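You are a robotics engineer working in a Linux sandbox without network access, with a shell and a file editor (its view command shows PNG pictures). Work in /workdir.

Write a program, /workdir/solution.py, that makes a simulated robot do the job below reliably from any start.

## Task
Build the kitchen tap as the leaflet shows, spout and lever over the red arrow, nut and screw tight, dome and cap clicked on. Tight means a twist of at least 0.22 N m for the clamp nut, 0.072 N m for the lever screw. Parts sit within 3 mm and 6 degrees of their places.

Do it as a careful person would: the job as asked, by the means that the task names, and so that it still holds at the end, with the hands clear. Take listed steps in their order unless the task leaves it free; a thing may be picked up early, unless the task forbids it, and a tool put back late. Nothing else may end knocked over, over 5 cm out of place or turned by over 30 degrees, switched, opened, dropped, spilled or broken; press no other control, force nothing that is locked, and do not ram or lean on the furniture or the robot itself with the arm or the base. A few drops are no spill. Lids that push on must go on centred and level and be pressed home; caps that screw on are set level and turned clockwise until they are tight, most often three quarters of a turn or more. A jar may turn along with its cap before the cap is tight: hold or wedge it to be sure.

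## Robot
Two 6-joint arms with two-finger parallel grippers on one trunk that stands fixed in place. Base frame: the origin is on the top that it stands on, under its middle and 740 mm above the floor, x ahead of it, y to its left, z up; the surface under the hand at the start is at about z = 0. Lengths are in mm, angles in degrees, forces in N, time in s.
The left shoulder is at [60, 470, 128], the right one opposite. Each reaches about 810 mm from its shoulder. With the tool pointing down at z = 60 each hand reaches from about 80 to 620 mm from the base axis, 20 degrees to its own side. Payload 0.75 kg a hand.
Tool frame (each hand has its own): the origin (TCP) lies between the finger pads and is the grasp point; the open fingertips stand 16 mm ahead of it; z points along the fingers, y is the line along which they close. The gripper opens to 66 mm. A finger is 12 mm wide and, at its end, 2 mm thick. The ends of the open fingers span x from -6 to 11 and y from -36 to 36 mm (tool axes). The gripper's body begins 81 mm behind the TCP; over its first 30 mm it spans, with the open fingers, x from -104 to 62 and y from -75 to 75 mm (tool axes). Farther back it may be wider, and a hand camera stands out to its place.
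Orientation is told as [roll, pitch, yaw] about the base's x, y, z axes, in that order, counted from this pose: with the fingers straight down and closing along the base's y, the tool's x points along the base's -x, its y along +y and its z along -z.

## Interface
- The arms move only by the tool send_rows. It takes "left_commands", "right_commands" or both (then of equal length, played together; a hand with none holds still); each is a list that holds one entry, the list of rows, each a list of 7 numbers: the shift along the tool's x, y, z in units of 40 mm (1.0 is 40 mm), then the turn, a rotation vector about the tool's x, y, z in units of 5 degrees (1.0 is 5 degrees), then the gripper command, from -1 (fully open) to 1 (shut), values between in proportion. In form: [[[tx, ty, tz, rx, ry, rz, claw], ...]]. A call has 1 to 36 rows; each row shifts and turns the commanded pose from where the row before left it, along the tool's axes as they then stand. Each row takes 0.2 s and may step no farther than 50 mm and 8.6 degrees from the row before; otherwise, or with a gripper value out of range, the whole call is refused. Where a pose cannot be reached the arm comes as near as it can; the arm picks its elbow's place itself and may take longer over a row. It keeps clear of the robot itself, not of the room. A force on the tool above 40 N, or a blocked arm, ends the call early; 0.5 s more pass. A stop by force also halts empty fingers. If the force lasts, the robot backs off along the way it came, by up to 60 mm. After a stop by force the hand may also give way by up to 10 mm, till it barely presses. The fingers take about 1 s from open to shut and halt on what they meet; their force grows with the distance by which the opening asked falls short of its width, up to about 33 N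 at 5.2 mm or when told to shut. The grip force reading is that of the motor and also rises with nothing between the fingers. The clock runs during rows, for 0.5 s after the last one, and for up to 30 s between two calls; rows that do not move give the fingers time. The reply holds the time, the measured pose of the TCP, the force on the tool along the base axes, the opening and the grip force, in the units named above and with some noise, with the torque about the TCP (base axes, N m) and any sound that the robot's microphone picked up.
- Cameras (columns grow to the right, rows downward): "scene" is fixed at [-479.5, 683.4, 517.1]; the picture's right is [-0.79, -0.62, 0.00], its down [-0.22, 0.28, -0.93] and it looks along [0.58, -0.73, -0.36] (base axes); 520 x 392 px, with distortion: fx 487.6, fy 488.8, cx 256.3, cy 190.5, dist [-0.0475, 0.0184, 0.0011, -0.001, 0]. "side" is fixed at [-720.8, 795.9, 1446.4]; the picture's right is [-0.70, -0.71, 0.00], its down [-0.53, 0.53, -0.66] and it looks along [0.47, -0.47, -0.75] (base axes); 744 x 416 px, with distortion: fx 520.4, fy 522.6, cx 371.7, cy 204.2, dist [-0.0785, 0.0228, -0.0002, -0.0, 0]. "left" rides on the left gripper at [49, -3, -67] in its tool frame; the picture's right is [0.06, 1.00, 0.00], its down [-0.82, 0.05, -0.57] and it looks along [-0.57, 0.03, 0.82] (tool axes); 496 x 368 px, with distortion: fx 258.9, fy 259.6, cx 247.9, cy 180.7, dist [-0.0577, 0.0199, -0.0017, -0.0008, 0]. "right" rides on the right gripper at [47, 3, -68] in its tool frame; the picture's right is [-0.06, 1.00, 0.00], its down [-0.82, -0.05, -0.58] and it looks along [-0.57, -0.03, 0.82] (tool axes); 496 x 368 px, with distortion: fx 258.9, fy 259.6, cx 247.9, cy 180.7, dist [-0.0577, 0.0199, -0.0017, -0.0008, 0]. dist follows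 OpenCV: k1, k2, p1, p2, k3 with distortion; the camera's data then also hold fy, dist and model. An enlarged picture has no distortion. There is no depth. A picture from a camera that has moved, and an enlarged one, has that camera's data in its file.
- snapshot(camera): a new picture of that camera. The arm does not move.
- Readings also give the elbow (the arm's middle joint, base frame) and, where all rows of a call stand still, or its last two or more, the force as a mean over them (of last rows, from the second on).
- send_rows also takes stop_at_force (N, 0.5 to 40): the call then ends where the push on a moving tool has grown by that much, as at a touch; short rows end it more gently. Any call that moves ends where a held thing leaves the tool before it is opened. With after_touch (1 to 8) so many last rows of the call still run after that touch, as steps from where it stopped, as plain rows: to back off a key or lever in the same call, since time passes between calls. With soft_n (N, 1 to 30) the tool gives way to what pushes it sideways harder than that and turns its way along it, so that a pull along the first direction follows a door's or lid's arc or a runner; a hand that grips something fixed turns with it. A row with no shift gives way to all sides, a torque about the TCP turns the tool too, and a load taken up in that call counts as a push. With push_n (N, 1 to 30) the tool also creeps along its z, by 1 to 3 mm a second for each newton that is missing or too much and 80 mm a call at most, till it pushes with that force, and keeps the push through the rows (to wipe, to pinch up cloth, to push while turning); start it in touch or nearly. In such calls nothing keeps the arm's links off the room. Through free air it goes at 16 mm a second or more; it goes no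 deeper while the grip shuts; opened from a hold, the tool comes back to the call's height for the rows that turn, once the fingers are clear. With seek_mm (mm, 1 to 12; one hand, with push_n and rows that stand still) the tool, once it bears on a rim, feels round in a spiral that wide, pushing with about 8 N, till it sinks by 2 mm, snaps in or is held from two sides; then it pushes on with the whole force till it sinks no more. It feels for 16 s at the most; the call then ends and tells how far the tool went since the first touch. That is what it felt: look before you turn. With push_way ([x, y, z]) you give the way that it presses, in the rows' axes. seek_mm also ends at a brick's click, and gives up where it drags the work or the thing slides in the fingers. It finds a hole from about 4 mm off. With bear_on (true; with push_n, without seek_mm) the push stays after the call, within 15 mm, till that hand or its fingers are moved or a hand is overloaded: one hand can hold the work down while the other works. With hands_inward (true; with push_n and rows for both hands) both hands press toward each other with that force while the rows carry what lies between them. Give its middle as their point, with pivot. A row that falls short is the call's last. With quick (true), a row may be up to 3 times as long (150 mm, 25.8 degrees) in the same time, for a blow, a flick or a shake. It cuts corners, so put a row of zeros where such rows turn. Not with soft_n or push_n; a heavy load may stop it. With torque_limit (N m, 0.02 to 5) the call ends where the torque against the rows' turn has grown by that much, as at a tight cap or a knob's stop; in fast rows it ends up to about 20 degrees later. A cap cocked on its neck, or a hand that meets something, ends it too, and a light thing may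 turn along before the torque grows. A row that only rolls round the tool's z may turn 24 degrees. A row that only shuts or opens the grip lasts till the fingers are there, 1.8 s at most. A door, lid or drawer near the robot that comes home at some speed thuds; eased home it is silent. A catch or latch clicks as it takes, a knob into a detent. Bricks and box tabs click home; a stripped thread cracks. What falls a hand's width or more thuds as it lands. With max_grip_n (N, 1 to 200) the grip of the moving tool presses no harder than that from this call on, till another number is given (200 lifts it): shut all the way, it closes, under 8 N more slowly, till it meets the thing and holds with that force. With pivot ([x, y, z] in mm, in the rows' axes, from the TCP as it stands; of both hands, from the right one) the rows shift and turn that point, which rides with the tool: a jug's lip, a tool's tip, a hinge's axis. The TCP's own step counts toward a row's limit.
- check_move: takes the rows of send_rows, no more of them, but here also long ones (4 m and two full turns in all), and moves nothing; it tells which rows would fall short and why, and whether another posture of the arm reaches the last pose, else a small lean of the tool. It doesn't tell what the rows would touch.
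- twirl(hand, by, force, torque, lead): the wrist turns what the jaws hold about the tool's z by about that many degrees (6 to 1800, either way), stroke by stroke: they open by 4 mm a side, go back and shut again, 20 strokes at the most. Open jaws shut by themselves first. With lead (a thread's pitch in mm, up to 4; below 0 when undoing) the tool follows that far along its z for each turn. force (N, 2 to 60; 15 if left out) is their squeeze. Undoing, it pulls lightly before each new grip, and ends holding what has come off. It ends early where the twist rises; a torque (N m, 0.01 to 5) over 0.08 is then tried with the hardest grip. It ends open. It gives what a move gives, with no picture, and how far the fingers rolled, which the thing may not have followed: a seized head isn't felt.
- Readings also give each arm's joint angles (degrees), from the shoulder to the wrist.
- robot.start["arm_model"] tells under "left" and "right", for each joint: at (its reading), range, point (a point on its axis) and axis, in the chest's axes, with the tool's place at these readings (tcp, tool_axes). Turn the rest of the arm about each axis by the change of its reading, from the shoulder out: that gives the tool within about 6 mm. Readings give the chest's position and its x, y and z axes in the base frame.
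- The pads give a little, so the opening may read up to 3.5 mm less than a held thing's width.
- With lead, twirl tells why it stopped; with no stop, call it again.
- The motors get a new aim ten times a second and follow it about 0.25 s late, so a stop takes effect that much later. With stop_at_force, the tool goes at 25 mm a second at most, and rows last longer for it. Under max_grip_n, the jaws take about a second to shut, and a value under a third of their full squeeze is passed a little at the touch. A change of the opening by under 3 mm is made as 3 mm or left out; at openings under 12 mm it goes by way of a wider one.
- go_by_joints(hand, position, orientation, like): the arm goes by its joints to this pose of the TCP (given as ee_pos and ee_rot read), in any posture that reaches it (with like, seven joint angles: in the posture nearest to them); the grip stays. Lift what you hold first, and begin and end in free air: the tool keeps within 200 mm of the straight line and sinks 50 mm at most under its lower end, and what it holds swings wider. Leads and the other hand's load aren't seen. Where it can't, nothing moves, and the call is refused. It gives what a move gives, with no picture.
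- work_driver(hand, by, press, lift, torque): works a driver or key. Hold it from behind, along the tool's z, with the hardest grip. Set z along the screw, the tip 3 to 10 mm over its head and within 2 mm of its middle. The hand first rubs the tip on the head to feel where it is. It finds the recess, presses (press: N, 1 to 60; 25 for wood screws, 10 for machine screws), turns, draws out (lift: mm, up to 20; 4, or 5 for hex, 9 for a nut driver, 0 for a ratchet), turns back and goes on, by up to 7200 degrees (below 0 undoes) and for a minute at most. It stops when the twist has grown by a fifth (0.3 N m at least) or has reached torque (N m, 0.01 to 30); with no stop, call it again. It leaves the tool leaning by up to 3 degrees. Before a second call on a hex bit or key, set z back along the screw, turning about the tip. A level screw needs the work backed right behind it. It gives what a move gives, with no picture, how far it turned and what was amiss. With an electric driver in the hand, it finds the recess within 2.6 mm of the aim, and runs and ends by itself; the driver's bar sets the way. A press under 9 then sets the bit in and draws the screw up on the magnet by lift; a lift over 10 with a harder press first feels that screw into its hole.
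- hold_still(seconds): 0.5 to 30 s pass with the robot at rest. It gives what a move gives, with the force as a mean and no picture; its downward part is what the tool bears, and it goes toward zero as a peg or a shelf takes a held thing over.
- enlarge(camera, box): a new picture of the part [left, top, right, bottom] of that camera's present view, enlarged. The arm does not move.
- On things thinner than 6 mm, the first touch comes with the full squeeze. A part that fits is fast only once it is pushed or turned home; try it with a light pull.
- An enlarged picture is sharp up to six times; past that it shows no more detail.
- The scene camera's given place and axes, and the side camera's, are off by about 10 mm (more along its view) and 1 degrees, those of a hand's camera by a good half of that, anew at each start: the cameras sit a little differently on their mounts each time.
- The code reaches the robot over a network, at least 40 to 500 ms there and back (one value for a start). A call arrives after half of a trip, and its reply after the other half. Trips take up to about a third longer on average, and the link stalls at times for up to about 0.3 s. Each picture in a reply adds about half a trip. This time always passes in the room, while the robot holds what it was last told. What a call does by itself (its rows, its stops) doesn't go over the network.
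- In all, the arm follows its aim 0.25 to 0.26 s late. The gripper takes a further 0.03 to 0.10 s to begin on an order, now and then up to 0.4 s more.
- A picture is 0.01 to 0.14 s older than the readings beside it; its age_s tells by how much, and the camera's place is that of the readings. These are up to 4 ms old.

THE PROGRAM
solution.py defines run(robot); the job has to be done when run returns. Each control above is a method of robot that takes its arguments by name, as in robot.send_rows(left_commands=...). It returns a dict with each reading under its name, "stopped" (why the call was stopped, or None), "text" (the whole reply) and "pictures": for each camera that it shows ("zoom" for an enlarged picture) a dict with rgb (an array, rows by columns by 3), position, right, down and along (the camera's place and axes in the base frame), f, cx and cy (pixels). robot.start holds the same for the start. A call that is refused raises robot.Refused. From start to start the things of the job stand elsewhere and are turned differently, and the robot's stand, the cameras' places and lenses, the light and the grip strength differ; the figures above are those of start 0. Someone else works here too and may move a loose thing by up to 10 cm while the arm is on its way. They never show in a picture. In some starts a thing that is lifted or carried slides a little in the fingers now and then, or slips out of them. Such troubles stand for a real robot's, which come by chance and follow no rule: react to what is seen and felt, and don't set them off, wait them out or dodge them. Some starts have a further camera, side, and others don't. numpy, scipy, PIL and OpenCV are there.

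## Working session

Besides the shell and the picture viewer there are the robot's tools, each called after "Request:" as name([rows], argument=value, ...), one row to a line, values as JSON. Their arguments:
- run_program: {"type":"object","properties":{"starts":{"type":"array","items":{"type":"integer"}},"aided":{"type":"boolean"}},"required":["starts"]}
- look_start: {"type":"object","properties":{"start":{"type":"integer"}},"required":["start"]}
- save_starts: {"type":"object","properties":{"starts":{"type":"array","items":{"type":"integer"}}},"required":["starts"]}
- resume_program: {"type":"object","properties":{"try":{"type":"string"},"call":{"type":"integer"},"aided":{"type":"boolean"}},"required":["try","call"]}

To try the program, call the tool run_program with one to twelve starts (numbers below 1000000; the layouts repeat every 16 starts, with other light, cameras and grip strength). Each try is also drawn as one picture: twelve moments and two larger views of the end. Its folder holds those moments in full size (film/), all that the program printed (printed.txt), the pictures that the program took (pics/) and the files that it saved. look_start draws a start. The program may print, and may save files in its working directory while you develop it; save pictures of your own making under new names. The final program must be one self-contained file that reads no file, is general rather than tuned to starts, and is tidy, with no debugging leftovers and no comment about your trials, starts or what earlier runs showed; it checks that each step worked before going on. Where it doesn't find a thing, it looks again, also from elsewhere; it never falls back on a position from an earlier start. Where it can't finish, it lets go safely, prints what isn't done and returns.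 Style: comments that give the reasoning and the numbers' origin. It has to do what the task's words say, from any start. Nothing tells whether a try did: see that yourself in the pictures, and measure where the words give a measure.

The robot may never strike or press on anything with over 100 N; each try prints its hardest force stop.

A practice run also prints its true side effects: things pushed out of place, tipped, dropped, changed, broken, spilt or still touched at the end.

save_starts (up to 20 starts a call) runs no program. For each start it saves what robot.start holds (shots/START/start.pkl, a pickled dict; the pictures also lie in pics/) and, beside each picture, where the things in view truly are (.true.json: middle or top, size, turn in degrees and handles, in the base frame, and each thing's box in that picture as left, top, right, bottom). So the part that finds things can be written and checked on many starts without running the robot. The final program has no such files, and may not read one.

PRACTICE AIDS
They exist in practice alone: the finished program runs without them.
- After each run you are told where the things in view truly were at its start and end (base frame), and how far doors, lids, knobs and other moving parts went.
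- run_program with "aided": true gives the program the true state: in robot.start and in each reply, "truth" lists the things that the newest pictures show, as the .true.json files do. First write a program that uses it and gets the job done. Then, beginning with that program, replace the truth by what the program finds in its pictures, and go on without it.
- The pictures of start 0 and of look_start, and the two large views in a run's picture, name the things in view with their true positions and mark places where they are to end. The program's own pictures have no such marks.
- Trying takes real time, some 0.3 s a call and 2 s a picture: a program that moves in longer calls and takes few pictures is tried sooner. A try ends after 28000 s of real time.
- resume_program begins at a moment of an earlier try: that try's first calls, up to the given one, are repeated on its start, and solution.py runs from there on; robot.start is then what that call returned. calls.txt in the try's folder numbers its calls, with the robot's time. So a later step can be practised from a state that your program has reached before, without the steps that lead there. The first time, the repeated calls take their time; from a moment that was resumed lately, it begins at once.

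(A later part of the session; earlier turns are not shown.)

```bash
cd /workdir && cat build.py && ls -la src dev && grep -n "^def \|^class \|^    def " solution.py
```

```text
import sys,glob
src=''.join(open(f).read() for f in sorted(glob.glob('/workdir/src/*.py')))
open('/workdir/dev/lib.py','w').write(src)
open('/workdir/solution.py','w').write(src+''.join('\n'+open('/workdir/dev/'+f).read() for f in sys.argv[1:]))
dev:
total 588
drwxr-xr-x 2 agent agent   4096 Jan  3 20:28 .
drwxr-xr-x 9 agent agent   4096 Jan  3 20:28 ..
-rw-r--r-- 1 agent agent   2440 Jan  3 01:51 aid.py
-rw-r--r-- 1 agent agent    896 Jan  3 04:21 aims.py
-rw-r--r-- 1 agent agent    902 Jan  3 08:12 aq.py
-rw-r--r-- 1 agent agent   4541 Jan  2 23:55 base0.py
-rw-r--r-- 1 agent agent 118614 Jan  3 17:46 clean_v1.py.txt
-rw-r--r-- 1 agent agent   1764 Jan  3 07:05 cr.py
-rw-r--r-- 1 agent agent   5404 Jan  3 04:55 dbg.py
-rw-r--r-- 1 agent agent   1879 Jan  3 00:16 dims.py
-rw-r--r-- 1 agent agent    673 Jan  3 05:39 ds.py
-rw-r--r-- 1 agent agent   1513 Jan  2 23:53 e1.py
-rw-r--r-- 1 agent agent    679 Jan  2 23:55 e2.py
-rw-r--r-- 1 agent agent   1713 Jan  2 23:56 e3.py
-rw-r--r-- 1 agent agent    578 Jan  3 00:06 e4.py
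-rw-r--r-- 1 agent agent   1564 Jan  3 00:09 e5.py
-rw-r--r-- 1 agent agent    312 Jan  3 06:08 ed.py
-rw-r--r-- 1 agent agent   1735 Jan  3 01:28 feas.py
-rw-r--r-- 1 agent agent    779 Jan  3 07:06 jq.py
-rw-r--r-- 1 agent agent   1159 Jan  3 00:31 jt.py
-rw-r--r-- 1 agent agent 118614 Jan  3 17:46 lib.py
-rw-r--r-- 1 agent agent   1668 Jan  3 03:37 mkres.py
-rwxr-xr-x 1 agent agent    403 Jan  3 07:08 o.sh
-rw-r--r-- 1 agent agent   1672 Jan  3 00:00 off.py
-rw-r--r-- 1 agent agent   1699 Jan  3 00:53 ol.py
-rw-r--r-- 1 agent agent   1169 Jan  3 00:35 plot.py
-rw-r--r-- 1 agent agent   1615 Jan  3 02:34 pv.py
-rw-r--r-- 1 agent agent  26437 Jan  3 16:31 res.py
-rwxr-xr-x 1 agent agent    445 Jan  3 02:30 s.sh
-rw-r--r-- 1 agent agent    652 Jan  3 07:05 sh.py
-rw-r--r-- 1 agent agent    876 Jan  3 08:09 slips.py
-rw-r--r-- 1 agent agent   3587 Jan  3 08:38 smoke.py
-rw-r--r-- 1 agent agent   5585 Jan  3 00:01 st1.py
-rw-r--r-- 1 agent agent   1215 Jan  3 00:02 st2.py
-rw-r--r-- 1 agent agent   3494 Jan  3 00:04 st3.py
-rw-r--r-- 1 agent agent    648 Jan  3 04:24 sv.py
-rwxr-xr-x 1 agent agent    226 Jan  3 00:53 t.sh
-rw-r--r-- 1 agent agent   2899 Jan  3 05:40 t1.py
-rw-r--r-- 1 agent agent    444 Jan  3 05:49 t10.py
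-rw-r--r-- 1 agent agent    586 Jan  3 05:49 t11.py
-rw-r--r-- 1 agent agent   1454 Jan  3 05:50 t12.py
-rw-r--r-- 1 agent agent   1051 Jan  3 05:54 t13.py
-rw-r--r-- 1 agent agent   1153 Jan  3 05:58 t14.py
-rw-r--r-- 1 agent agent    705 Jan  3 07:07 t15.py
-rw-r--r-- 1 agent agent   1481 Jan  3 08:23 t16.py
-rw-r--r-- 1 agent agent   1521 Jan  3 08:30 t17.py
-rw-r--r-- 1 agent agent   1838 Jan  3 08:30 t18.py
-rw-r--r-- 1 agent agent   2575 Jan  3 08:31 t19.py
-rw-r--r-- 1 agent agent    472 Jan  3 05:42 t2.py
-rw-r--r-- 1 agent agent   1266 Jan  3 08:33 t20.py
-rw-r--r-- 1 agent agent    813 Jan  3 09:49 t21.py
-rw-r--r-- 1 agent agent    689 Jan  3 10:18 t22.py
-rw-r--r-- 1 agent agent   1533 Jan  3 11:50 t23.py
-rw-r--r-- 1 agent agent   1699 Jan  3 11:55 t24.py
-rw-r--r-- 1 agent agent   1014 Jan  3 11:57 t25.py
-rw-r--r-- 1 agent agent   1543 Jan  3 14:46 t26.py
-rw-r--r-- 1 agent agent    771 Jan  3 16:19 t27.py
-rw-r--r-- 1 agent agent    398 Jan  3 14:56 t28.py
-rw-r--r-- 1 agent agent    629 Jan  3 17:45 t29.py
-rw-r--r-- 1 agent agent    639 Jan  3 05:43 t3.py
-rw-r--r-- 1 agent agent   2172 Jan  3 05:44 t4.py
-rw-r--r-- 1 agent agent   1058 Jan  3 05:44 t5.py
-rw-r--r-- 1 agent agent   1937 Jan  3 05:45 t6.py
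-rw-r--r-- 1 agent agent    708 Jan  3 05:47 t7.py
-rw-r--r-- 1 agent agent   1834 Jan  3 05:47 t8.py
-rw-r--r-- 1 agent agent    840 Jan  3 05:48 t9.py
-rw-r--r-- 1 agent agent   1799 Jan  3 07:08 tr.py
-rw-r--r-- 1 agent agent    776 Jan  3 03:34 tw.py
-rw-r--r-- 1 agent agent   1163 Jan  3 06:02 tw2.py
-rw-r--r-- 1 agent agent    800 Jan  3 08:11 tw3.py
-rw-r--r-- 1 agent agent    730 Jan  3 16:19 tw4.py
-rw-r--r-- 1 agent agent    129 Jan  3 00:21 x1.py
-rw-r--r-- 1 agent agent   1478 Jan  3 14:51 x10.py
-rw-r--r-- 1 agent agent   1155 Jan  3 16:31 x11.py
-rw-r--r-- 1 agent agent   1547 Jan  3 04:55 x2.py
-rw-r--r-- 1 agent agent    845 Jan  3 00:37 x3.py
-rw-r--r-- 1 agent agent    835 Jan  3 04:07 x4.py
-rw-r--r-- 1 agent agent   1556 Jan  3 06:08 x5.py
-rw-r--r-- 1 agent agent    155 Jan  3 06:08 x6.py
-rw-r--r-- 1 agent agent   1406 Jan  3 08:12 x7.py
-rw-r--r-- 1 agent agent   1784 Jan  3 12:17 x8.py
-rw-r--r-- 1 agent agent    661 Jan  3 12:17 x9.py

src:
total 152
drwxr-xr-x 2 agent agent  4096 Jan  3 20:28 .
drwxr-xr-x 9 agent agent  4096 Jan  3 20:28 ..
-rw-r--r-- 1 agent agent  1111 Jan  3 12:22 00_head.py
-rw-r--r-- 1 agent agent  2085 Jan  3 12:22 10_geometry.py
-rw-r--r-- 1 agent agent  3192 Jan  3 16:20 20_chain.py
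-rw-r--r-- 1 agent agent 13466 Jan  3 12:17 30_arm.py
-rw-r--r-- 1 agent agent 10983 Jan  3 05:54 40_vision.py
-rw-r--r-- 1 agent agent  3476 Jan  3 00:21 45_shapes.py
-rw-r--r-- 1 agent agent 11594 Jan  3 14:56 46_parts.py
-rw-r--r-- 1 agent agent  5717 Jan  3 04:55 50_calib.py
-rw-r--r-- 1 agent agent  4515 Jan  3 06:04 60_room.py
-rw-r--r-- 1 agent agent  7262 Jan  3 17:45 70_cell.py
-rw-r--r-- 1 agent agent  9121 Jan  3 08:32 72_bench.py
-rw-r--r-- 1 agent agent 14627 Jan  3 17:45 75_survey.py
-rw-r--r-- 1 agent agent 13025 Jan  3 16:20 80_handling.py
-rw-r--r-- 1 agent agent 18440 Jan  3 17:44 90_job.py
34:def unit(v):
38:def wrap(angle, period=360):
42:def rot(vector):
46:def rotvec(matrix):
52:def pose(rotation=np.eye(3), place=(0, 0, 0)):
58:def shift(place):
62:def turn(vector):
66:def inv(T):
70:def apply(T, points):
74:def from_six(six):
78:def to_six(T):
82:def heading(T):
86:def lean(T):
90:def compass(angles):
95:def cross(a, b):
100:def swing(axis, a, b):
105:def jacobian(function, x, step=1e-3):
113:class Trouble(Exception):
122:class Chain:
125:    def __init__(self, start, side):
137:    def links(self, q):
146:    def forward(self, q):
149:    def inverse(self, T):
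171:    def allows(self, q, spare=3.0):
176:    def off_foot(self, q):
194:def camera_pose(picture):
199:class Arm:
202:    def __init__(self, robot, side):
214:    def set_errors(self, errors):
220:    def tool_at(self, q):
224:    def tool(self):
228:    def clicked(self):
232:    def by_faces(self):
237:    def holding(self):
243:    def twist(self):
247:    def solve(self, T, spare=3.0):
253:    def joints_from(self, told):
258:    def joints_of(self, picture):
261:    def read(self, reply):
271:    def steps(self, path):
275:    def send(self, aims, speed=40.0, rest=0, **options):
286:    def play(self, steps, aim, **options):
304:    def roll(self, angle, step=20, **options):
309:    def hoist(self, q):
313:    def follow(self, path):
319:    def levers(self, point):
327:    def change_for(self, move, twist=(0, 0, 0), point=TIP):
336:    def but_shoulder(self, change, point):
341:    def nudge(self, move, twist=(0, 0, 0), point=TIP, speed=6.0):
356:    def miss(self, T, point=TIP):
359:    def settle(self, T, point=TIP, across=0.5, upright=2.0, tries=14):
371:    def sink(self, T, point, step, force):
384:    def press(self, point, force):
393:    def relax(self):
397:    def poise(self, T, point):
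415:    def lift(self, rise):
419:    def grip(self, opening, rest=3, **options):
423:    def resync(self):
433:    def picture(self, low, high):
438:    def look(self, points, margin=10.0):
465:class View:
468:    def __init__(self, arm, picture):
476:    def camera(self):
480:    def pixels(self, in_camera):
483:    def project(self, points):
486:    def rays(self, pixels):
490:    def on_level(self, pixels, height):
494:    def shows(self, pixels, border=3):
497:    def reduced(self, point, scale):
508:    def smooth(self):
511:    def mask_of(self, solids):
519:    def fingers(self, sought=None):
528:class Outline:
531:    def __init__(self):
534:    def add(self, points, along, outward, mix):
537:    def line(self, a, b, outward, mix, count):
541:    def circle(self, radius, height, mix, angles, outward=1):
545:    def flanks(self, radius, low, high, eye, mix, count):
553:    def keep(self, which):
558:    def points(self):
562:class Overlay:
565:    def __init__(self, view, camera, outline, hidden):
572:    def lay(self, T):
585:    def edge_maps(self):
589:    def slide(self, T, reach):
604:    def match(self, T, reach):
625:def direction_of(normals):
629:def edge_maps(slopes, grain):
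643:def refine(overlays, T, expected, spread, reaches=(4, 3, 2, 1.5)):
649:    def varied(six):
652:    def misses(moved):
680:def stand_outline(eye):
711:def finger_section(width, back):
719:def finger_solids(width):
727:def finger_outline(width):
739:class Prism:
745:    def __init__(self, section, low, high, edges, mix=ANY, hole=False, frame=np.eye(4)):
761:    def hull(self):
764:    def skin(self):
770:    def holds(self, points):
780:    def outline(self, eye):
802:def box(back, front, side):
806:def twelve_sided(radius):
810:def lying(height, tilt=0, roll=0):
818:class Part:
824:    def __init__(self, name, pieces, seat, entry, grip, yaws=range(0, 360, 15), period=0, detail=0.25,
840:    def toppled(self, T):
843:    def holds(self, points):
849:    def hides(self, points, eye):
853:    def outline(self, eye):
914:def before(part):
918:def built_on(part):
927:def fit_part(view, part, guesses, reach, spread):
937:def worth(fit):
941:def fit_on_tap(view, part, home):
952:def colour_masks(view):
958:def fit_stand(view, expected, reach):
979:def red_patches(view):
988:def spot_stand(view):
990:    def likeness(T):
1002:def convincing(fit):
1006:def fit_fingers(view, reach):
1016:class Calibration:
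1019:    def __init__(self, arms, stand):
1023:    def note(self, arm, q, in_camera, information, floor):
1028:    def add_stand(self, view, reach):
1036:    def add_fingers(self, view, reach):
1044:    def adopt(self, x):
1049:    def misses(self, x):
1057:    def solve(self):
1071:def hand_balls(opening):
1083:def arm_balls(arm, q, opening, load=None):
1094:def load_of(part, held):
1098:class Room:
1101:    def __init__(self, cloud):
1104:    def distance(self, points, limit=80):
1107:    def gap(self, arm, q, opening, load=None, bench=True):
1113:    def gap_along(self, arm, path, load):
1120:    def route(self, arm, end):
1136:def raised(arm, q, height, step=40):
1146:def effort(a, b):
1151:def attitude(yaw, pitch=0.0):
1156:def viewpoints(arm, target, distance, pitch):
1175:def grid(xs, ys, zs):
1179:def robot_cloud(arms):
1188:class Cell:
1191:    def __init__(self, robot):
1203:    def stand(self):
1206:    def nearest(self, place):
1209:    def other(self, arm):
1212:    def home(self, part):
1215:    def room(self, but=None, built=(), at_tap=False, clutter=True):
1227:    def drive(self, arm, q):
1233:    def park(self, arm):
1239:    def travel(self, arm, q):
1244:    def clear_viewpoints(self, arm, target, distances, pitches):
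1252:    def face(self, target, distances, pitches):
1261:    def tour(self, arm, target, distances, pitches, count):
1272:    def scan(self, spots):
1282:    def views_of_red(self):
1287:    def find_stand(self):
1296:    def calibrate(self, arm, distances, pitches, count):
1303:    def get_bearings(self):
1323:def tint(view):
1329:def carve(views, cubes, known):
1349:def find_leaflet(floor, bare, covered):
1364:def map_clutter(views, known, body):
1390:def edge_field(image, seen):
1398:def specks(image, seen):
1405:def laid_over(views, measure, height):
1424:def likelihood(views, part, rest):
1426:    def weighed(field, *kernels):
1446:def likely_places(views, part, levels):
1454:def changed_places(views, known, room):
1469:def same_way(part, T, like):
1475:def over(place, part, T):
1480:def fit_screw(view, guesses, reach):
1504:def stripes(view, poses):
1519:def swung(part, T, yaws):
1524:def aimed(view, T, reach):
1531:def right_way_round(view, T):
1533:    def bench_over_top(P):
1544:def with_heading(view, part, T):
1563:def fit_lying(view, part, guesses):
1573:def fit_leaning(view, part, T):
1583:def best_of(view, fits):
1591:def identify(view, place, parts, lost=None):
1593:    def fit_as(part, rests):
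1604:def extent(part):
1609:class Survey(Cell):
1612:    def __init__(self, robot):
1618:    def fitter(self):
1622:    def on_tap(self, part):
1626:    def forget(self, part):
1629:    def lose(self, part, why):
1633:    def solids(self, places):
1637:    def map_bench(self):
1643:    def lead(self, part, places, tried):
1656:    def inspect(self, place, sought):
1673:    def search(self, parts, views, tried, levels=(0,)):
1694:    def locate(self, part):
1703:    def survey(self):
1720:    def relook(self, arm, part):
1742:def grip_on(part, yaw, pitch):
1750:def turns_for(part, T, to_fit):
1767:def grips_for(part, T, to_fit):
1774:def slant_of(held):
1778:def held_sideways(part, held):
1782:class Handling(Survey):
1785:    def __init__(self, robot):
1789:    def ranked(self, options):
1794:    def opening_for(self, part):
1797:    def grips(self, arm, part, T, room, to_fit):
1811:    def ways_to(self, arm, part, held, T, rise, period, room):
1825:    def level_with_top(self, part):
1830:    def ways_home(self, part, held):
1834:    def fitting_grip(self, part, T, room):
1839:    def free_spots(self, arm, room, later):
1852:    def staging_place(self, arm, part, held):
1862:    def any_place(self, arm, part):
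1873:    def put_aside(self, arm):
1877:    def bring(self, part):
1888:    def close_on(self, arm, part, grip):
1902:    def take(self, arm, part, grip):
1910:    def check_hold(self, arm):
1931:    def let_go(self, arm, rise=45):
1938:    def roll_over(self, arm):
1949:    def set_down(self, arm, goal):
1964:    def hover(self, arm, T, rise):
1988:class Job(Handling):
1991:    def __init__(self, robot):
1997:    def need(self, part):
2001:    def clear_away(self, part):
2005:    def in_the_way(self, part):
2010:    def fetch(self, part):
2021:    def put_on(self, part):
2063:    def hole_offset(self, part):
2075:    def straddle(self, part, T):
2099:    def tighten(self, part):
2138:    def pull_tight(self, torque):
2153:    def feel_screw(self):
2169:    def tamp(self, part):
2185:    def align(self, part, angle):
2201:    def measure(self, part):
2215:    def bearing(self, part):
2228:    def point(self, part):
2251:    def install(self, part):
2274:    def recover(self):
2290:    def persist(self, step, *arguments, tries=10):
2302:    def try_to(self, step, *arguments, tries):
2309:    def build(self):
2326:    def stand_back(self):
2331:def run(robot):
```

```bash
cd /workdir && sed -n 1,33p solution.py && cat src/90_job.py
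```

```text
"""Builds the kitchen tap: base ring, spout, slip ring, cartridge, clamp nut, dome, lever, screw, cap.

The parts fit with about 1 mm of play, while the arms' readings are off by several. So the program
first looks at the tap's stand from many postures, and solves for each arm's errors. It then maps
the bench and finds the parts by their outlines. The arm nearer to the tap fits them all, and the
other one brings what lies too far off. Each part is measured before it is taken, in the fingers
and on the tap; one that was moved, slipped or fell over is sought again and stood up.

The wrist turns the nut and the screw till they bear more than the twist that is asked. The screw
is turned by the fingers, since neither arm reaches high enough to hold the driver over it.

Sizes of parts and of the hand are measured from pictures. Lengths are mm, angles degrees, forces N.
"""
import collections
import contextlib
import copy
import functools
import itertools
import math

import cv2
import numpy as np
from scipy import ndimage
from scipy.spatial import cKDTree
from scipy.spatial.transform import Rotation


# ---------------------------------------------------------------- geometry
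# Poses are 4x4 matrices.

X, Y, Z = np.eye(3)




# ---------------------------------------------------------------- building the tap

# Tightening: the torque that the task asks, the grip for running the thread down, which slips before
# it can strip it, the thread's pitch, and the fingertips' height over the part's origin.
Thread = collections.namedtuple("Thread", "torque squeeze pitch tips")
THREADS = {NUT: Thread(0.22, 12, 1.5, 5), SCREW: Thread(0.072, 25, 0.8, 0.8)}
WRIST_FRICTION = 0.025  # what the wrist reads while it turns freely
PUSH_HOME = 31  # push fits take up to 25 N, and friction adds to the reading
# Where the fingertips press a part down: how far apart they are, and the height of its top face there.
SHOULDERS = {BASE_RING: (48, 10), SPOUT: (46, 48), SLIP_RING: (46, 5), CARTRIDGE: (17, 48), DOME: (36, 24),
             LEVER: (16, 18), CAP: (0, 10.5)}
# Where the fingertips go to swing a part: just under the middle of the spout's tube, and of the lever's bar.
HANDLES = {SPOUT: (120, 0, 52), LEVER: (62, 0, 7)}


class Job(Handling):
    """Puts the parts on in order, and checks each before the next."""

    def __init__(self, robot):
        super().__init__(robot)
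        self.done, self.twists, self.faults = [], {}, []
        self.corrections = collections.Counter()
        self.trouble = None  # the failure that has yet to be recovered from

    def need(self, part):
        if not self.locate(part):
            raise Trouble(f"the {part.name} is nowhere to be seen")

    def clear_away(self, part):
        self.need(part)
        self.bring(part)

    def in_the_way(self, part):
        """Whether the tap, once built as far as this part, would keep both hands from it."""
        later = self.room(part, before(part))
        return part in self.places and not any(self.grips(arm, part, self.places[part], later, False) for arm in self.arms)

    def fetch(self, part):
        if self.failures in (4, 7):  # after so many, the place where it lies may be to blame
            self.clear_away(part)
        for _ in range(5):
            self.need(part)
            grip = self.fitting_grip(part, self.places[part], self.room(part))
            if grip is not None:
                return self.take(self.fitter, part, grip)
            self.bring(part)
        raise Trouble(f"the {part.name} cannot be taken in the way that it has to go on")

    def put_on(self, part):
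        arm, top, foot = self.fitter, self.level_with_top(part), Z * part.corners[:, 2].min()

        def lower(height, step, force):
            arm.sink(at(height), apply(arm.held, foot), step, force)
            return (arm.tool @ arm.held)[2, 3] - height

        def at(height):
            return shift(aside + Z * (height - part.seat)) @ goals[0] @ inv(arm.held)

        for miss in (0, 0, 0.8, -0.8, 0, 1.5, -1.5):  # a single camera is least sure of distance
            aside, goals = np.zeros(3), self.ways_home(part, arm.held)
            if not goals:
                raise Trouble(f"the {part.name} cannot go on as it is held")
            self.hover(arm, at(top - 10), 24)
            sure = self.check_hold(arm)
            arm.settle(at(top + 9), apply(arm.held, foot), across=1.0, tries=5)
            if not (self.check_hold(arm) or sure):
                raise Trouble(f"the {part.name} sits askew in the fingers")
            sight = unit(apply(arm.tool @ arm.held, foot) - (arm.tool @ arm.mount)[:3, 3])
            aside = miss * unit(sight * [1, 1, 0]) + self.hole_offset(part)
            arm.heard = ""
            if top > part.entry + 10:
                lower(part.entry + 7, 4, TOUCH)
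            if lower(part.entry - 5, 0.9 if part is SCREW else 1.5, TOUCH) < 3 or part is CAP:
                break
            height = (arm.tool @ arm.held)[2, 3]
            if part is SCREW and height > part.entry + 1:
                # Its tip is on the lever now, which tells where on the line of sight it is.
                farther = np.clip((top - 0.8 - height) / min(sight[2], -0.3), -2, 2)
                arm.held = inv(arm.tool) @ shift(sight * farther) @ arm.tool @ arm.held
            arm.relax()
            arm.lift(top + 10 - height)
        else:
            raise Trouble(f"the {part.name} does not find its way on")
        force = PUSH_HOME if part is CARTRIDGE else TOUCH + 2
        lower(part.seat + 5, 2 if part is SCREW else 5, force)
        lower(part.seat - 2, 2, force)
        if part in (DOME, CAP):
            arm.press(apply(arm.held, foot), PUSH_HOME)
        self.let_go(arm, 20 if part in THREADS else 45)

    def hole_offset(self, part):
        """Where the stem's hole is, by the lever, in one picture with the screw.

        The loose lever droops, so the stem is under the middle of its socket, 1 mm behind its hole.
        """
        if part is not SCREW:
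            return np.zeros(3)
        view = self.fitter.look(self.home(SCREW)[:3, 3], 22)
        fit = fit_part(view, LEVER, [self.places[LEVER]], 3, [2, 2, 1, 1.5, 1.5, 1])
        offset = (apply(fit.pose, Z * 6) - self.stand[:3, 3]) * [1, 1, 0]
        return offset.clip(-2, 2) * (fit.share > 0.6)

    def straddle(self, part, T):
        """Bring the open fingers down round a part on the tap, unless they are there already.

        They must stay off the part's seat: drawn down on it by the thread, they rub and feign a twist.
        """
        arm, middle = self.fitter, TIP * Z

        def near(across, upright):
            move, twist = arm.miss(T, middle)
            return math.hypot(*move[:2]) < across and abs(move[2]) < upright and np.linalg.norm(twist) < 3

        arm.opening = self.opening_for(part)
        for attempt in range(4):
            if attempt or not near(4, 8):
                if apply(arm.tool, middle)[2] < T[2, 3]:
                    arm.lift(12)
                self.hover(arm, T, max(16, LEVER.entry + 24 - T[2, 3]))
                arm.settle(shift(Z * 16) @ T, middle, across=1.0, tries=6)
                arm.sink(shift(Z * 6) @ T, middle, 3, TOUCH)
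            arm.poise(T, middle)
            if near(1.8, 2.5):
                return
        raise Trouble(f"the fingers do not get round the {part.name}")

    def tighten(self, part):
        """Turn the nut or the screw in strokes of the wrist. Returns the twist that it bore in the end."""
        arm, thread = self.fitter, THREADS[part]
        flats, proud = heading(self.places[part]), self.places[part][2, 3] - part.seat
        starts = [shift(apply(self.home(part), Z * thread.tips)) @ attitude(flats + yaw) @ shift((-OFF_AXIS, 0, -TIP[2]))
                  for yaw in range(0, 360, part.period or 5)]
        start = max((T for T in starts if arm.solve(T, 6) is not None), key=lambda T: arm.solve(T)[5], default=None)
        if start is None:
            raise Trouble(f"the {part.name} is out of reach")
        stiff, pulls, missed = False, [], 0
        for _ in range(40):  # the screw needs eight strokes of 300 degrees, and then a few pulls
            self.straddle(part, shift(Z * (max(0, proud - 1.5) - 0.7 * stiff)) @ start)  # a full stroke sinks 0.7 mm
            wound = arm.aim[5]
            arm.grip(0, max_grip_n=200 if stiff else thread.squeeze)
            too_high = apply(arm.tool, TIP * Z)[2] > part.seat + max(0, proud) + thread.tips + 1.5
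            missed = missed + 1 if too_high or abs(arm.width - part.span) > 3.5 else 0
            if missed > 4:
                raise Trouble(f"the {part.name} is not between the fingers")
            if stiff and not missed:
                twist = self.pull_tight(thread.torque)
                stiff = twist > 0.75 * thread.torque
                pulls += [twist] * bool(stiff)
            elif not missed:
                stopped = arm.roll(wound + 140, 15, torque_limit=0.8 * thread.torque)
                proud -= thread.pitch * (wound - arm.q[5]) / 360
                stiff = bool(stopped) or arm.twist > thread.torque or proud < -1.5
                pulls = pulls if wound - arm.q[5] < 120 else []  # if it ran on that far, it had only seemed tight
            lost = arm.width < part.span - 3.5
            arm.grip(self.opening_for(part), max_grip_n=200)
            if lost:  # fingers that snap off the head can turn it back a little
                pulls = pulls[:2]
                arm.lift(15)
            # The less the twist is over what is asked, the more pulls it takes to be sure of it.
            elif len(pulls) > 1 and max(pulls[1:]) > (1.65 - 0.1 * len(pulls)) * thread.torque:
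                arm.lift(45)
                return max(pulls[1:])
            arm.roll(arm.aim[5] - wound)
        raise Trouble(f"the {part.name} turns but does not get tight")

    def pull_tight(self, torque):
        """Turn on in small steps. Returns the twist reached, or 0 if the thread still runs freely.

        On the screw the fingers slip, and bite best as the head's corners pass, so this goes on for 60 degrees.
        """
        arm, felt, best = self.fitter, [], 0
        began = arm.tool[:3, 3]
        while len(felt) < 40 and best <= 1.45 * torque and np.linalg.norm(arm.tool[:3, 3] - began) < 3:
            arm.roll(1.5)
            felt.append(arm.twist - WRIST_FRICTION)
            best = max(best, np.mean(felt[-5:]) - 0.04 / math.sqrt(len(felt[-5:])))  # less twice the noise
            if len(felt) > 15 and best < 0.4 * torque:
                return 0
        return best

    def feel_screw(self):
        """The screw's pose on the tap, by a touch on its head; in pictures its mirror image misleads."""
        arm, head = self.fitter, SCREW.corners[:, 2].max()
        grip = shift(Z * head) @ DOWN @ shift(-TIP)
        arm.opening = 0
        for goal in self.ways_home(SCREW, inv(grip))[:1]:
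            self.hover(arm, goal @ grip, 24)
            arm.settle(shift(Z * 12) @ goal @ grip, across=1.0, tries=6)
            proud = arm.sink(shift(-4 * Z) @ goal @ grip, TIP, 1.0, TOUCH + 1) - 3.2  # the pads give 0.8 mm
            arm.relax()
            arm.lift(30)
            if proud > -2:
                self.places[SCREW] = shift(Z * proud) @ self.home(SCREW)
                return shift(Z * proud)
        self.lose(SCREW, "is not in the lever")

    def tamp(self, part):
        """Press a part home with the fingertips on its top."""
        arm, (arm.opening, height) = self.fitter, SHOULDERS[part]
        for yaw in part.yaws:
            grip = shift(Z * height) @ attitude(yaw) @ shift(-TIP)
            for goal in self.ways_home(part, inv(grip))[:1]:
                above = max(self.level_with_top(part) - height, self.places[part][2, 3]) - part.seat
                above += 28 if part is CARTRIDGE else 10  # clear of its stem
                self.hover(arm, goal @ grip, above + 10)
                arm.settle(shift(Z * above) @ goal @ grip, across=0.8, tries=6)
                arm.sink(shift(-2 * Z) @ goal @ grip, TIP, 2.5, 2 * TOUCH)
                arm.press(TIP, PUSH_HOME + 3)
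                arm.relax()
                return arm.lift(above + 30)
        raise Trouble(f"the {part.name} is out of reach")

    def align(self, part, angle):
        """Turn a part on the tap clockwise by a few degrees."""
        arm, T = self.fitter, self.places[part]
        grips = self.grips(arm, part, T, self.room(part, at_tap=True), True)
        if not grips:
            raise Trouble(f"the {part.name} is out of reach")
        arm.opening = self.opening_for(part)
        self.hover(arm, T @ grips[0], HOVER)
        self.close_on(arm, part, grips[0])
        goal = arm.q[5] - angle
        for _ in range(4):
            arm.roll(np.clip(arm.q[5] - goal, -4, 4))
            if abs(arm.q[5] - goal) < 0.4 or abs(arm.twist) > 0.3:
                break
        self.let_go(arm)

    def measure(self, part):
        """Look at the tap from the side, where heights show, for the part's pose on it."""
        if part is SCREW:
            return self.feel_screw()
        arm, home = self.fitter, self.home(part)
        arm.opening = FULL_OPENING
        for q in itertools.islice(self.clear_viewpoints(arm, home[:3, 3], (200,), (-25,)), 0, 9, 4):
            self.travel(arm, q)
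            fit = fit_on_tap(arm.look(apply(home, part.corners), 12), part, home)
            if fit.share > 0.4 and fit.pose[2, 3] > part.seat - 3:  # any lower, it is the part beneath
                self.places[part] = same_way(part, fit.pose, home)
                return inv(home) @ self.places[part]
        self.lose(part, "is not on the tap")

    def bearing(self, part):
        """How far the spout or the lever points off the arrow. From the side, a finger would hide the spout."""
        if part is LEVER:
            return heading(self.measure(LEVER))
        home = self.home(SPOUT)
        for slant in (0, -12, 12):
            if arm := self.face(apply(home, HANDLES[SPOUT]), (240, 290), [PLUMB + slant]):
                T = aimed(arm.look(apply(home, HANDLES[SPOUT]), 95), home, 45)
                if T is not None:
                    self.places[SPOUT] = T
                    return heading(inv(home) @ T)
        raise Trouble("the spout does not show over the arrow")

    def point(self, part):
        """Swing the spout or the lever over the arrow, by shutting the fingers gently round it there."""
        arm = self.fitter
        for attempt in range(8):
            off = self.bearing(part)
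            if abs(off) < min(3 + attempt / 2, 5):  # the task allows 6 degrees
                return
            T = self.home(part) @ turn(Z * (off - np.clip(off, -8, 8)))  # the open fingers span 10 each way
            room, grip = self.room(part), shift(HANDLES[part]) @ DOWN @ shift(-TIP)
            ways = [(room.gap(arm, q, FULL_OPENING), yaw) for yaw in (0, 180)
                    if (q := arm.solve(T @ grip @ turn(Z * yaw), 6)) is not None]
            if not ways or max(ways)[0] < 2:
                break
            arm.opening, T = FULL_OPENING, T @ grip @ turn(Z * max(ways)[1])
            self.hover(arm, T, HOVER)
            arm.settle(shift(Z * 26) @ T, across=1.0, tries=6)
            if arm.sink(T, TIP, 4, TOUCH) < 3:
                arm.grip(0, rest=10, max_grip_n=10)
            arm.relax()
            arm.grip(FULL_OPENING, max_grip_n=200)
            arm.lift(HOVER)
        raise Trouble(f"the {part.name} does not stay over the arrow")

    def install(self, part):
        """Put a part on, unless it is there, and work on it till it is seen to be home."""
        arm = self.fitter
        if not self.on_tap(part):
            self.fetch(part)
            self.put_on(part)
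        elif part in THREADS:
            self.measure(part)
        if part in THREADS:
            self.twists[part] = self.tighten(part)
        for attempt in range(5):
            off = self.measure(part)
            if off[2, 3] < 1.5 and (arm.clicked or part not in (DOME, CAP) or attempt > 1):  # the task allows 3 mm
                return
            self.corrections[part] += 1
            if part in THREADS or self.corrections[part] > 8:  # what still does not go is not forced
                break
            if part in (CARTRIDGE, LEVER) and abs(heading(off)) > 3 and attempt % 2 == 0:  # its key or square binds
                self.align(part, heading(off))
            else:
                self.tamp(part)
        raise Trouble(f"the {part.name} does not go home")

    def recover(self):
        """After trouble: empty hands go up and open; what is still held goes back on the bench."""
        for arm in self.arms:
            if arm.part and not arm.holding:
                part, arm.part = arm.part, None
                self.last_seen[part] = (arm.tool @ arm.held)[:3, 3]
                if math.dist(self.last_seen[part][:2], self.stand[:2, 3]) < 15:  # it may have fallen into place
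                    self.places[part] = self.home(part)
            if arm is self.busy and arm.tool[2, 3] < 220:
                arm.relax()
                if not arm.part:
                    arm.grip(arm.width + 10, max_grip_n=200)
                arm.lift(50)
            if arm.part:
                self.put_aside(arm)

    def persist(self, step, *arguments, tries=10):
        """Take a step till it works out, setting the hands right after each failure."""
        for self.failures in range(tries):
            try:
                if self.trouble:
                    self.recover()
                    self.trouble = None
                return step(*arguments)
            except Trouble as trouble:
                self.trouble = trouble
        raise self.trouble

    def try_to(self, step, *arguments, tries):
        """Like persist, but a failure is only noted for the report."""
        try:
            self.persist(step, *arguments, tries=tries)
        except (Trouble, self.robot.Refused) as trouble:
            self.faults.append(str(trouble))

    def build(self):
        self.persist(self.get_bearings, tries=2)
        self.persist(self.survey, tries=3)
        self.persist(self.calibrate, self.other(self.fitter), (190, 230), (0, 15, 30), 3)
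        self.persist(self.calibrate, self.fitter, (170, 200), (-30, -12, 6, 24), 6)
        for part in filter(self.in_the_way, PARTS):
            with contextlib.suppress(Trouble):  # it gets another chance when its turn comes
                self.persist(self.clear_away, part, tries=6)
        for part in PARTS:
            self.persist(self.install, part)
            self.done.append(part)
            if part is SPOUT:
                with contextlib.suppress(Trouble):  # it swivels, and is checked again at the end
                    self.persist(self.point, SPOUT, tries=2)
        for part in HANDLES:  # tightening may have dragged them round
            self.try_to(self.point, part, tries=2)

    def stand_back(self):
        for arm in self.arms:
            self.park(arm)


def run(robot):
    job = Job(robot)
    job.try_to(job.build, tries=1)
    job.try_to(job.stand_back, tries=4)
    faults = job.faults + [f"the {part.name} is not fitted" for part in PARTS if part not in job.done]
    faults += [f"the {part.name} bore only {twist:.3f} N m before the fingers slipped"
               for part, twist in job.twists.items() if twist < THREADS[part].torque]
    borne = " and ".join(f"the {part.name} bore {twist:.3f} N m" for part, twist in job.twists.items())
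    print("Not done: " + "; ".join(faults) if faults else f"The tap is built; {borne}.")
```

```bash
cd /workdir && cat src/80_handling.py && sed -n 1609,1740p solution.py
```

```text
# ---------------------------------------------------------------- taking parts and putting them down

HOVER = 45  # from this far above its grip, the hand's camera sees a part whole, above the fingers
OFF_AXIS = 1.0  # what gets turned is held this near the wrist's axis, just inside the fingertips' edge
HELD = np.array([4, 4, 4, 2, 2, 2])  # how far a part may settle in the fingers: degrees, then mm


def grip_on(part, yaw, pitch):
    """The tool's pose in the part's frame."""
    aside, waist = OFF_AXIS if part in (NUT, SCREW) else TIP[0], part.waist
    if abs(pitch) > 30 and part is not SCREW:  # the corner of a slanted fingertip reaches farther
        waist += 3 if abs(pitch) < 120 else -3
    return shift(Z * waist) @ attitude(yaw, pitch) @ shift((-aside, 0, part.bite - TIP[2]))


def turns_for(part, T, to_fit):
    """How the fingers may be turned about the axis of a part that lies at T, and slant against it.

    To stand a part up, the hand leans one way as it takes it, and the other way as it puts it down.
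    """
    if part is SCREW:
        pitches = (-42, -47) if to_fit else np.array([0, 12, -12, 24, -24, 36, -36]) - lean(T)
        turns = list(itertools.product(part.yaws, pitches))
        return turns + [(yaw + 180, -pitch) for yaw, pitch in turns if not to_fit]
    if part.toppled(T):
        turns = [(yaw, side * (lean(T) - slant)) for yaw in part.yaws for side in (1, -1) for slant in range(-10, 60, 5)]
        return [(yaw, pitch) for yaw, pitch in turns if not to_fit and abs((T @ attitude(yaw))[2, 1]) < 0.2
                and (part is not LEVER or attitude(yaw, pitch)[0, 2] > 0)]  # it is tipped over the end of its bar
    pitches = (0, 12, -12, 24, -24) if not to_fit else (0, 10, -10) if part is SPOUT else (0,)
    return list(itertools.product(part.yaws, pitches))


def grips_for(part, T, to_fit):
    if part is LEVER and 45 < lean(T) < 135 and not to_fit:  # on its side, only the hub's two faces are free
        over_hub = shift(apply(T, Z * 9) + Z * 8)
        return [inv(T) @ over_hub @ attitude(heading(T) + yaw) @ shift(-TIP) for yaw in (0, 180)]
    return [grip_on(part, yaw, pitch) for yaw, pitch in turns_for(part, T, to_fit)]


def slant_of(held):
    return lean(DOWN @ held)


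def held_sideways(part, held):
    return slant_of(held) > 33 and part is not SCREW


class Handling(Survey):
    """Chooses grips, and takes parts and puts them down."""

    def __init__(self, robot):
        super().__init__(robot)
        self.failures, self.dice = 0, np.random.default_rng(0)

    def ranked(self, options):
        """Options by their cost, which counts for less after each failure, so that others get their turn."""
        costs = [cost + self.dice.uniform(0, 4 * max(0, self.failures - 1)) for cost, _ in options]
        return [options[k][1] for k in np.argsort(costs, kind="stable")]

    def opening_for(self, part):
        return min(FULL_OPENING, part.span + 16)

    def grips(self, arm, part, T, room, to_fit):
        """The ways in which an arm can take a part lying at T, the roomiest first."""
        options = []
        for grip in grips_for(part, T, to_fit):
            path = [arm.solve(shift(Z * rise) @ T @ grip, spare=5) for rise in (0, 20, HOVER)]
            if all(q is not None and abs(q[3]) < 80 for q in path):
                gap = min(room.gap(arm, q, self.opening_for(part), bench=False) for q in path)
                if gap > 1:
                    slant = 4 * slant_of(grip) if to_fit or part.toppled(T) else lean(T @ grip @ DOWN)
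                    awkward = slant / 4 + 30 * abs((T @ grip)[2, 1]) + max(0, 40 - path[-1][2]) / 4
                    gap = min(gap, 14, arm.chain.off_foot(path[0]))
                    options.append((awkward + effort(arm.q, path[-1]) / 2 - gap, grip))
        return self.ranked(options)

    def ways_to(self, arm, part, held, T, rise, period, room):
        """Poses like T, but for turns that don't matter, to which the arm can lower a part that it holds so."""
        options = []
        for yaw in range(0, 360, period or 15):
            goal = shift(T[:3, 3]) @ turn(Z * yaw) @ pose(T[:3, :3])
            path = [arm.solve(shift(Z * height) @ goal @ inv(held), spare=6) for height in (0, rise)]
            if all(q is not None and abs(q[3]) < 80 for q in path):
                load = load_of(part, held) if T[2, 3] < SLAB_TOP else None
                gap = min(room.gap(arm, q, self.opening_for(part), load, bench=False) for q in path)
                if gap > 6:
                    awkward = abs(path[0][5]) / 30 + abs(path[0][3]) / 15 + max(0, 45 - path[-1][2]) / 4
                    options.append((awkward - min(gap, 20), goal))
        return self.ranked(options)

    def level_with_top(self, part):
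        """The part's height when its underside is level with the top of the tap as built before it."""
        tops = [other.seat + other.corners[:, 2].max() for other in before(part) if other is not SPOUT]
        return max(tops + [BODY_TOP]) - part.corners[:, 2].min()

    def ways_home(self, part, held):
        rise = self.level_with_top(part) + 10 - part.seat
        return self.ways_to(self.fitter, part, held, self.home(part), rise, part.period, self.room(part, at_tap=True))

    def fitting_grip(self, part, T, room):
        """A grip by which the part can go straight from T onto the tap, or None."""
        grips = self.grips(self.fitter, part, T, room, True)[:8]
        return next((grip for grip in grips if self.ways_home(part, inv(grip))), None)

    def free_spots(self, arm, room, later):
        """Bare places on the bench that this arm shares with the fitting one, the roomiest first."""
        spots = grid(np.arange(90, 560, 10), np.arange(-400, 400, 10), 0)
        far = np.max([np.linalg.norm((spots - a.chain.shoulder)[:, :2], axis=1) for a in (arm, self.fitter)], 0)
        spots, far = spots[(far > 200) & (far < 570)], far[(far > 200) & (far < 570)]
        worth = sum(r.distance(spots + Z * 10, 60) + r.distance(spots + Z * 130, 110) / 2 for r in (room, later))
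        worth -= far.clip(480) / 3 + np.linalg.norm(spots - self.stand[:3, 3], axis=1) / 20
        while len(spots):
            best = spots[worth.argmax()]
            yield best
            apart = np.linalg.norm(spots - best, axis=1) > 35
            spots, worth = spots[apart], worth[apart]

    def staging_place(self, arm, part, held):
        """Where an arm that holds the part so can leave it for the fitting arm, or None."""
        room, later = self.room(part), self.room(part, before(part))
        for spot in itertools.islice(self.free_spots(arm, room, later), 12):
            goals = self.ways_to(arm, part, held, shift(spot) @ part.rests[0], HOVER, 0, room)
            for goal in goals[:1 if len(part.yaws) > 6 else None]:
                if self.fitting_grip(part, goal, later) is not None:
                    return goal
        return None

    def any_place(self, arm, part):
        """Where a part can be put down at all: as it should lie, or as near to that as the hand can lean."""
        room, rest, axis = self.room(), part.rests[0], X if arm.by_faces else Y
        hangings = sorted((pose((DOWN @ turn(axis * angle) @ arm.held)[:3, :3]) for angle in range(-68, 69, 4)),
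                          key=lambda T: abs(lean(T) - lean(rest)))
        for T in [rest] + [shift(-Z * apply(T, part.corners)[:, 2].min()) @ T for T in hangings]:
            for spot in itertools.islice(self.free_spots(arm, room, room), 25):
                for goal in self.ways_to(arm, part, arm.held, shift(spot) @ T, HOVER, 0, room):
                    return goal
        raise Trouble(f"there is no place to put the {part.name} down")

    def put_aside(self, arm):
        goal = self.staging_place(arm, arm.part, arm.held)
        self.set_down(arm, self.any_place(arm, arm.part) if goal is None else goal)

    def bring(self, part):
        """Move a part to where the fitting arm can take it in the way that it has to go on."""
        T, room = self.places[part], self.room(part)
        ways = [(arm, grip) for arm in self.nearest(T[:3, 3]) for grip in self.grips(arm, part, T, room, False)[:8]]
        if not ways:
            self.lose(part, "lies where neither hand can take it")
        staged = (way for way in ways if self.staging_place(way[0], part, inv(way[1])) is not None)
        arm, grip = next(staged, min(ways, key=lambda way: slant_of(way[1])))
        self.take(arm, part, grip)
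        self.put_aside(arm)

    def close_on(self, arm, part, grip):
        """Come down round a part from above it and shut the fingers."""
        T = self.places[part]
        over_waist = part.span / 2 if lean(T) > 45 else min(part.corners[:, 2].max(), 48) - part.waist
        arm.settle(shift(Z * (over_waist + 8)) @ T @ grip, across=1.0)
        left = arm.sink(shift(Z * 0.5) @ T @ grip, TIP, 5, TOUCH)
        if left > part.bite:
            raise Trouble(f"the fingers do not get down round the {part.name}")
        arm.grip(0, max_grip_n=200)
        held = inv(arm.tool) @ self.places.pop(part)
        arm.part, arm.held, arm.slipped = part, shift(-Y * apply(held, Z * part.waist)[1]) @ held, False
        if not arm.holding:
            raise Trouble(f"the {part.name} is not between the fingers")

    def take(self, arm, part, grip):
        arm.opening = self.opening_for(part)
        self.travel(arm, arm.solve(shift(Z * HOVER) @ self.places[part] @ grip))
        self.relook(arm, part)
        self.close_on(arm, part, grip)
        arm.lift(35)
        self.check_hold(arm)

    def check_hold(self, arm):
        """Measure how the part sits in the fingers; it may have slid or swung. Tells whether that showed."""
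        part, T = arm.part, arm.tool @ arm.held
        if not arm.holding:
            raise Trouble(f"the {part.name} is not in the fingers")
        if held_sideways(part, arm.held):  # chrome shows few edges from the side
            return False
        view = arm.look(apply(T, part.corners), 8)
        fit = fit_part(view, part, [T], 6, HELD / (2.5 if part is SCREW else 1))
        if fit.share < 0.7 and part is not SCREW:  # a screw looks the same when it swings towards the camera
            pivot = arm.tool @ shift(apply(arm.held, Z * part.waist))
            guesses = [pivot @ turn(Y * angle) @ inv(pivot) @ T for angle in range(-40, 41, 8)]
            moved = fit_part(view, part, guesses, 12, HELD)
            fit = moved if moved.share > 0.6 and worth(moved) > 1.4 * worth(fit) else fit
        sure = fit.share > 0.5 and fit.count > 25
        if sure:
            was, now = (apply(P, Z * part.waist) - view.camera[:3, 3] for P in (T, fit.pose))
            back = (unit(now) * np.linalg.norm(was) - now) * (part is SCREW)  # too small to show its distance
            arm.held = inv(arm.tool) @ shift(back) @ same_way(part, fit.pose, T)
        return sure

    def let_go(self, arm, rise=45):
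        part = arm.part
        self.places[part], arm.part = arm.tool @ arm.held, None
        arm.relax()
        arm.grip(self.opening_for(part), max_grip_n=200)
        arm.lift(rise)

    def roll_over(self, arm):
        """Tip a part that stands on its rim over onto its foot, letting it pivot between the fingertips."""
        part, T = arm.part, arm.tool @ arm.held
        axis, pads = unit(cross(T[:3, 2], Z)), TIP - Z * part.bite / 2
        rim = T[:3, 3] + cross(T[:3, 2], axis) * part.span / 2
        start = apply(arm.tool, pads)
        arm.grip(0, max_grip_n=4)
        for angle in np.arange(0, lean(T) - 20, 5):
            goal = rim + rot(axis * angle) @ (start - rim) - Z * 3
            arm.nudge((goal - apply(arm.tool, pads)).clip(-4, 4), point=pads)

    def set_down(self, arm, goal):
        part = arm.part
        self.hover(arm, goal @ inv(arm.held), 35)
        doubt = 5 if self.check_hold(arm) else 20
        arm.settle(shift(Z * doubt) @ goal @ inv(arm.held), arm.held[:3, 3], across=3)
        if arm.sink(shift(-Z) @ goal @ inv(arm.held), arm.held[:3, 3], 2, TOUCH - 1) > doubt + 3:
            self.clutter = np.vstack([self.clutter, goal[:3, 3]])  # something has been put there
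            raise Trouble(f"the {part.name} does not get down to the bench")
        if part is DOME and lean(goal) > 45:  # top-heavy, it would fall back
            self.roll_over(arm)
        self.let_go(arm)
        self.places[part] = shift((self.places[part] - goal)[:3, 3] * [1, 1, 0]) @ goal
        if held_sideways(part, arm.held) or abs(lean(goal) - lean(part.rests[0])) > 10:
            self.forget(part)  # it has yet to be seen how it settled

    def hover(self, arm, T, rise):
        """Go to above a pose, with the shoulder so far back that it need only come forward from there."""
        high, low = arm.solve(shift(Z * rise) @ T, 0), arm.solve(T, 0)
        if high is None or low is None:
            raise Trouble(f"the {arm.side} arm cannot get there")
        high[1] = min(high[1], low[1])
        self.travel(arm, high)
class Survey(Cell):
    """Finds the parts: pictures from high up give leads, and a closer look settles each."""

    def __init__(self, robot):
        super().__init__(robot)
        self.bench_top = None  # where on the bench a part can lie
        self.first_seen = {}

    @property
    def fitter(self):
        """Only the nearer arm reaches the top of the tap with its fingers upright."""
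        return self.nearest(self.stand[:3, 3])[0]

    def on_tap(self, part):
        T = self.places.get(part)
        return T is not None and np.linalg.norm((T - self.stand)[:2, 3]) < 5 and T[2, 3] > SLAB_TOP - 3

    def forget(self, part):
        self.last_seen[part] = self.places.pop(part)[:3, 3]

    def lose(self, part, why):
        self.forget(part)
        raise Trouble(f"the {part.name} {why}")

    def solids(self, places):
        return ([apply(T, solid) for part, T in places.items() for solid in part.solids]
                + [apply(self.stand, piece.hull) for piece in (SLAB, BODY)])

    def map_bench(self):
        self.first_seen = self.places | self.first_seen
        clutter, self.bench_top = map_clutter(self.overviews, self.solids(self.first_seen), self.body)
        rests = [np.r_[T[:2, 3], -3] for T in self.first_seen.values() if T[2, 3] > 9]  # hidden under raised parts
        self.clutter = np.vstack([clutter] + rests)

    def lead(self, part, places, tried):
        """The first of these places that is untried and has room for the part, or None."""
        room = self.room(clutter=part is SCREW)  # the larger parts count as clutter themselves till they are found
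        for place in places:
            x, y, level = apply(inv(self.stand), place)
            if (self.bench_top[tuple(((place[:2] - BENCH_CORNER) / CUBE[:2]).astype(int))]
                    and SLAB.holds([(x, y, 1)])[0] == (level > 0) and math.hypot(x, y) > BODY_RADIUS + part.span / 2
                    and min(np.linalg.norm(place - arm.chain.shoulder) for arm in self.arms) < 680  # in reach
                    and room.distance(place + grid(0, 0, np.arange(12, 61, 4))).min() > 10
                    and all(np.linalg.norm(place - other) > 12 for other in tried)):
                return place
        return None

    def inspect(self, place, sought):
        """Look closely at a place, from several sides if need be, and note whichever part lies there."""
        misses, loose = 0, [part for part in PARTS if part is sought or not (part is SCREW or self.on_tap(part))]
        for slant in (0, -12, 10, -22, 20):
            distances = np.arange(170 + extent(sought), 420, 50)
            middle = place + Z * sought.mark.clip(0)
            if misses < 2 and (arm := self.face(middle, distances, [PLUMB + slant])):
                view = arm.look(middle, extent(sought))
                part, T = identify(view, place, loose, sought if sought in self.first_seen else None) or (None, None)
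                if part is None or part.toppled(T) and self.room(part, clutter=False).distance(T[:3, 3]) < 10:
                    misses += 1
                elif extent(part) != extent(sought):
                    sought = part
                elif (T := with_heading(view, part, T)) is not None:
                    self.places[part] = T
                    return

    def search(self, parts, views, tried, levels=(0,)):
        likely = {}
        for part in (part for part in parts if part not in self.places):
            scored = list(likely_places(views, part, levels))
            if part in self.first_seen and part.falls:
                scored += changed_places(views, self.solids(self.places), self.room())
            if part in self.first_seen and part in self.last_seen:  # what was lost has seldom gone far
                scored = [(score - min(0.25, math.dist(place[:2], self.last_seen[part][:2]) / 500), place)
                          for score, place in scored]
            likely[part] = [place for _, place in sorted(scored, key=lambda item: -item[0])]
        for _ in range(4):
            leads = [(part, place) for part in likely
                     if part not in self.places and (place := self.lead(part, likely[part], tried)) is not None]
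            for part, place in sorted(leads, key=lambda lead: -lead[1][1]):  # one arm's side, then the other's
                if part not in self.places and all(np.linalg.norm(place - other) > 12 for other in tried):
                    tried.append(place)
                    self.last_seen.setdefault(part, place)
                    self.inspect(place, part)
        if self.places.keys() - self.first_seen.keys() - {SCREW}:
            self.map_bench()

    def locate(self, part):
        """If a part is missing, look where it last was, then round the tap, then over all the bench."""
        near, tap = self.last_seen.get(part, self.stand[:3, 3])[:2], self.stand[:2, 3]
        around, tried = 130 * compass(np.arange(45, 360, 90))[:, :2], []
        for spots in ([near], near + around, tap + around, LOOKOUTS, LOOKOUTS * [1, 1.3] + [-60, 0]):
            if part not in self.places:
                self.search([part], self.scan(spots), tried, (0, SLAB_TOP))
        return part in self.places

    def survey(self):
        large = [part for part in PARTS if part is not SCREW]
        self.map_bench()
        self.search(large, self.details, [])
        for part in large:
            self.locate(part)
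        # From above, anything may be as tall as the driver; views from the side tell its true height.
        tall = self.clutter[(self.clutter[:, 2] == 10 * CUBE[2]) & (np.abs(self.clutter[:, 1]) < 440)]
        for _ in range(3):
            if len(tall):
                same = np.linalg.norm(tall - tall[np.abs(tall[:, 1]).argmin()], axis=1) < 140
                middle, tall = tall[same].mean(0), tall[~same]
                self.overviews += self.tour(self.nearest(middle)[0], middle, (260, 330), (-15, 5), 4)
        self.map_bench()
        self.search([SCREW], self.details, [])
        self.locate(SCREW)

    def relook(self, arm, part):
        """Fit a part afresh from where the arm is."""
        T = self.places[part]
        view = arm.look(apply(T, part.corners), 10)
        yaws = (0, -5, 5, -10, 10, -15, 15) if part.period or part is SCREW else (0,)
        _, fit = best_of(view, [(part, fit_lying(view, part, swung(part, T, yaws)))])
        if fit.share < 0.5:
            self.lose(part, "is not where it was")
        self.places[part] = same_way(part, fit.pose, T)
        if (part is CARTRIDGE or part.toppled(T)) and (seen := with_heading(view, part, self.places[part])) is not None:
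            self.places[part] = seen
        if np.linalg.norm(rotvec(inv(T) @ self.places[part])) > 10:
            raise Trouble(f"the {part.name} has turned")


# ---------------------------------------------------------------- taking parts and putting them down

HOVER = 45  # from this far above its grip, the hand's camera sees a part whole, above the fingers
OFF_AXIS = 1.0  # what gets turned is held this near the wrist's axis, just inside the fingertips' edge
HELD = np.array([4, 4, 4, 2, 2, 2])  # how far a part may settle in the fingers: degrees, then mm
```

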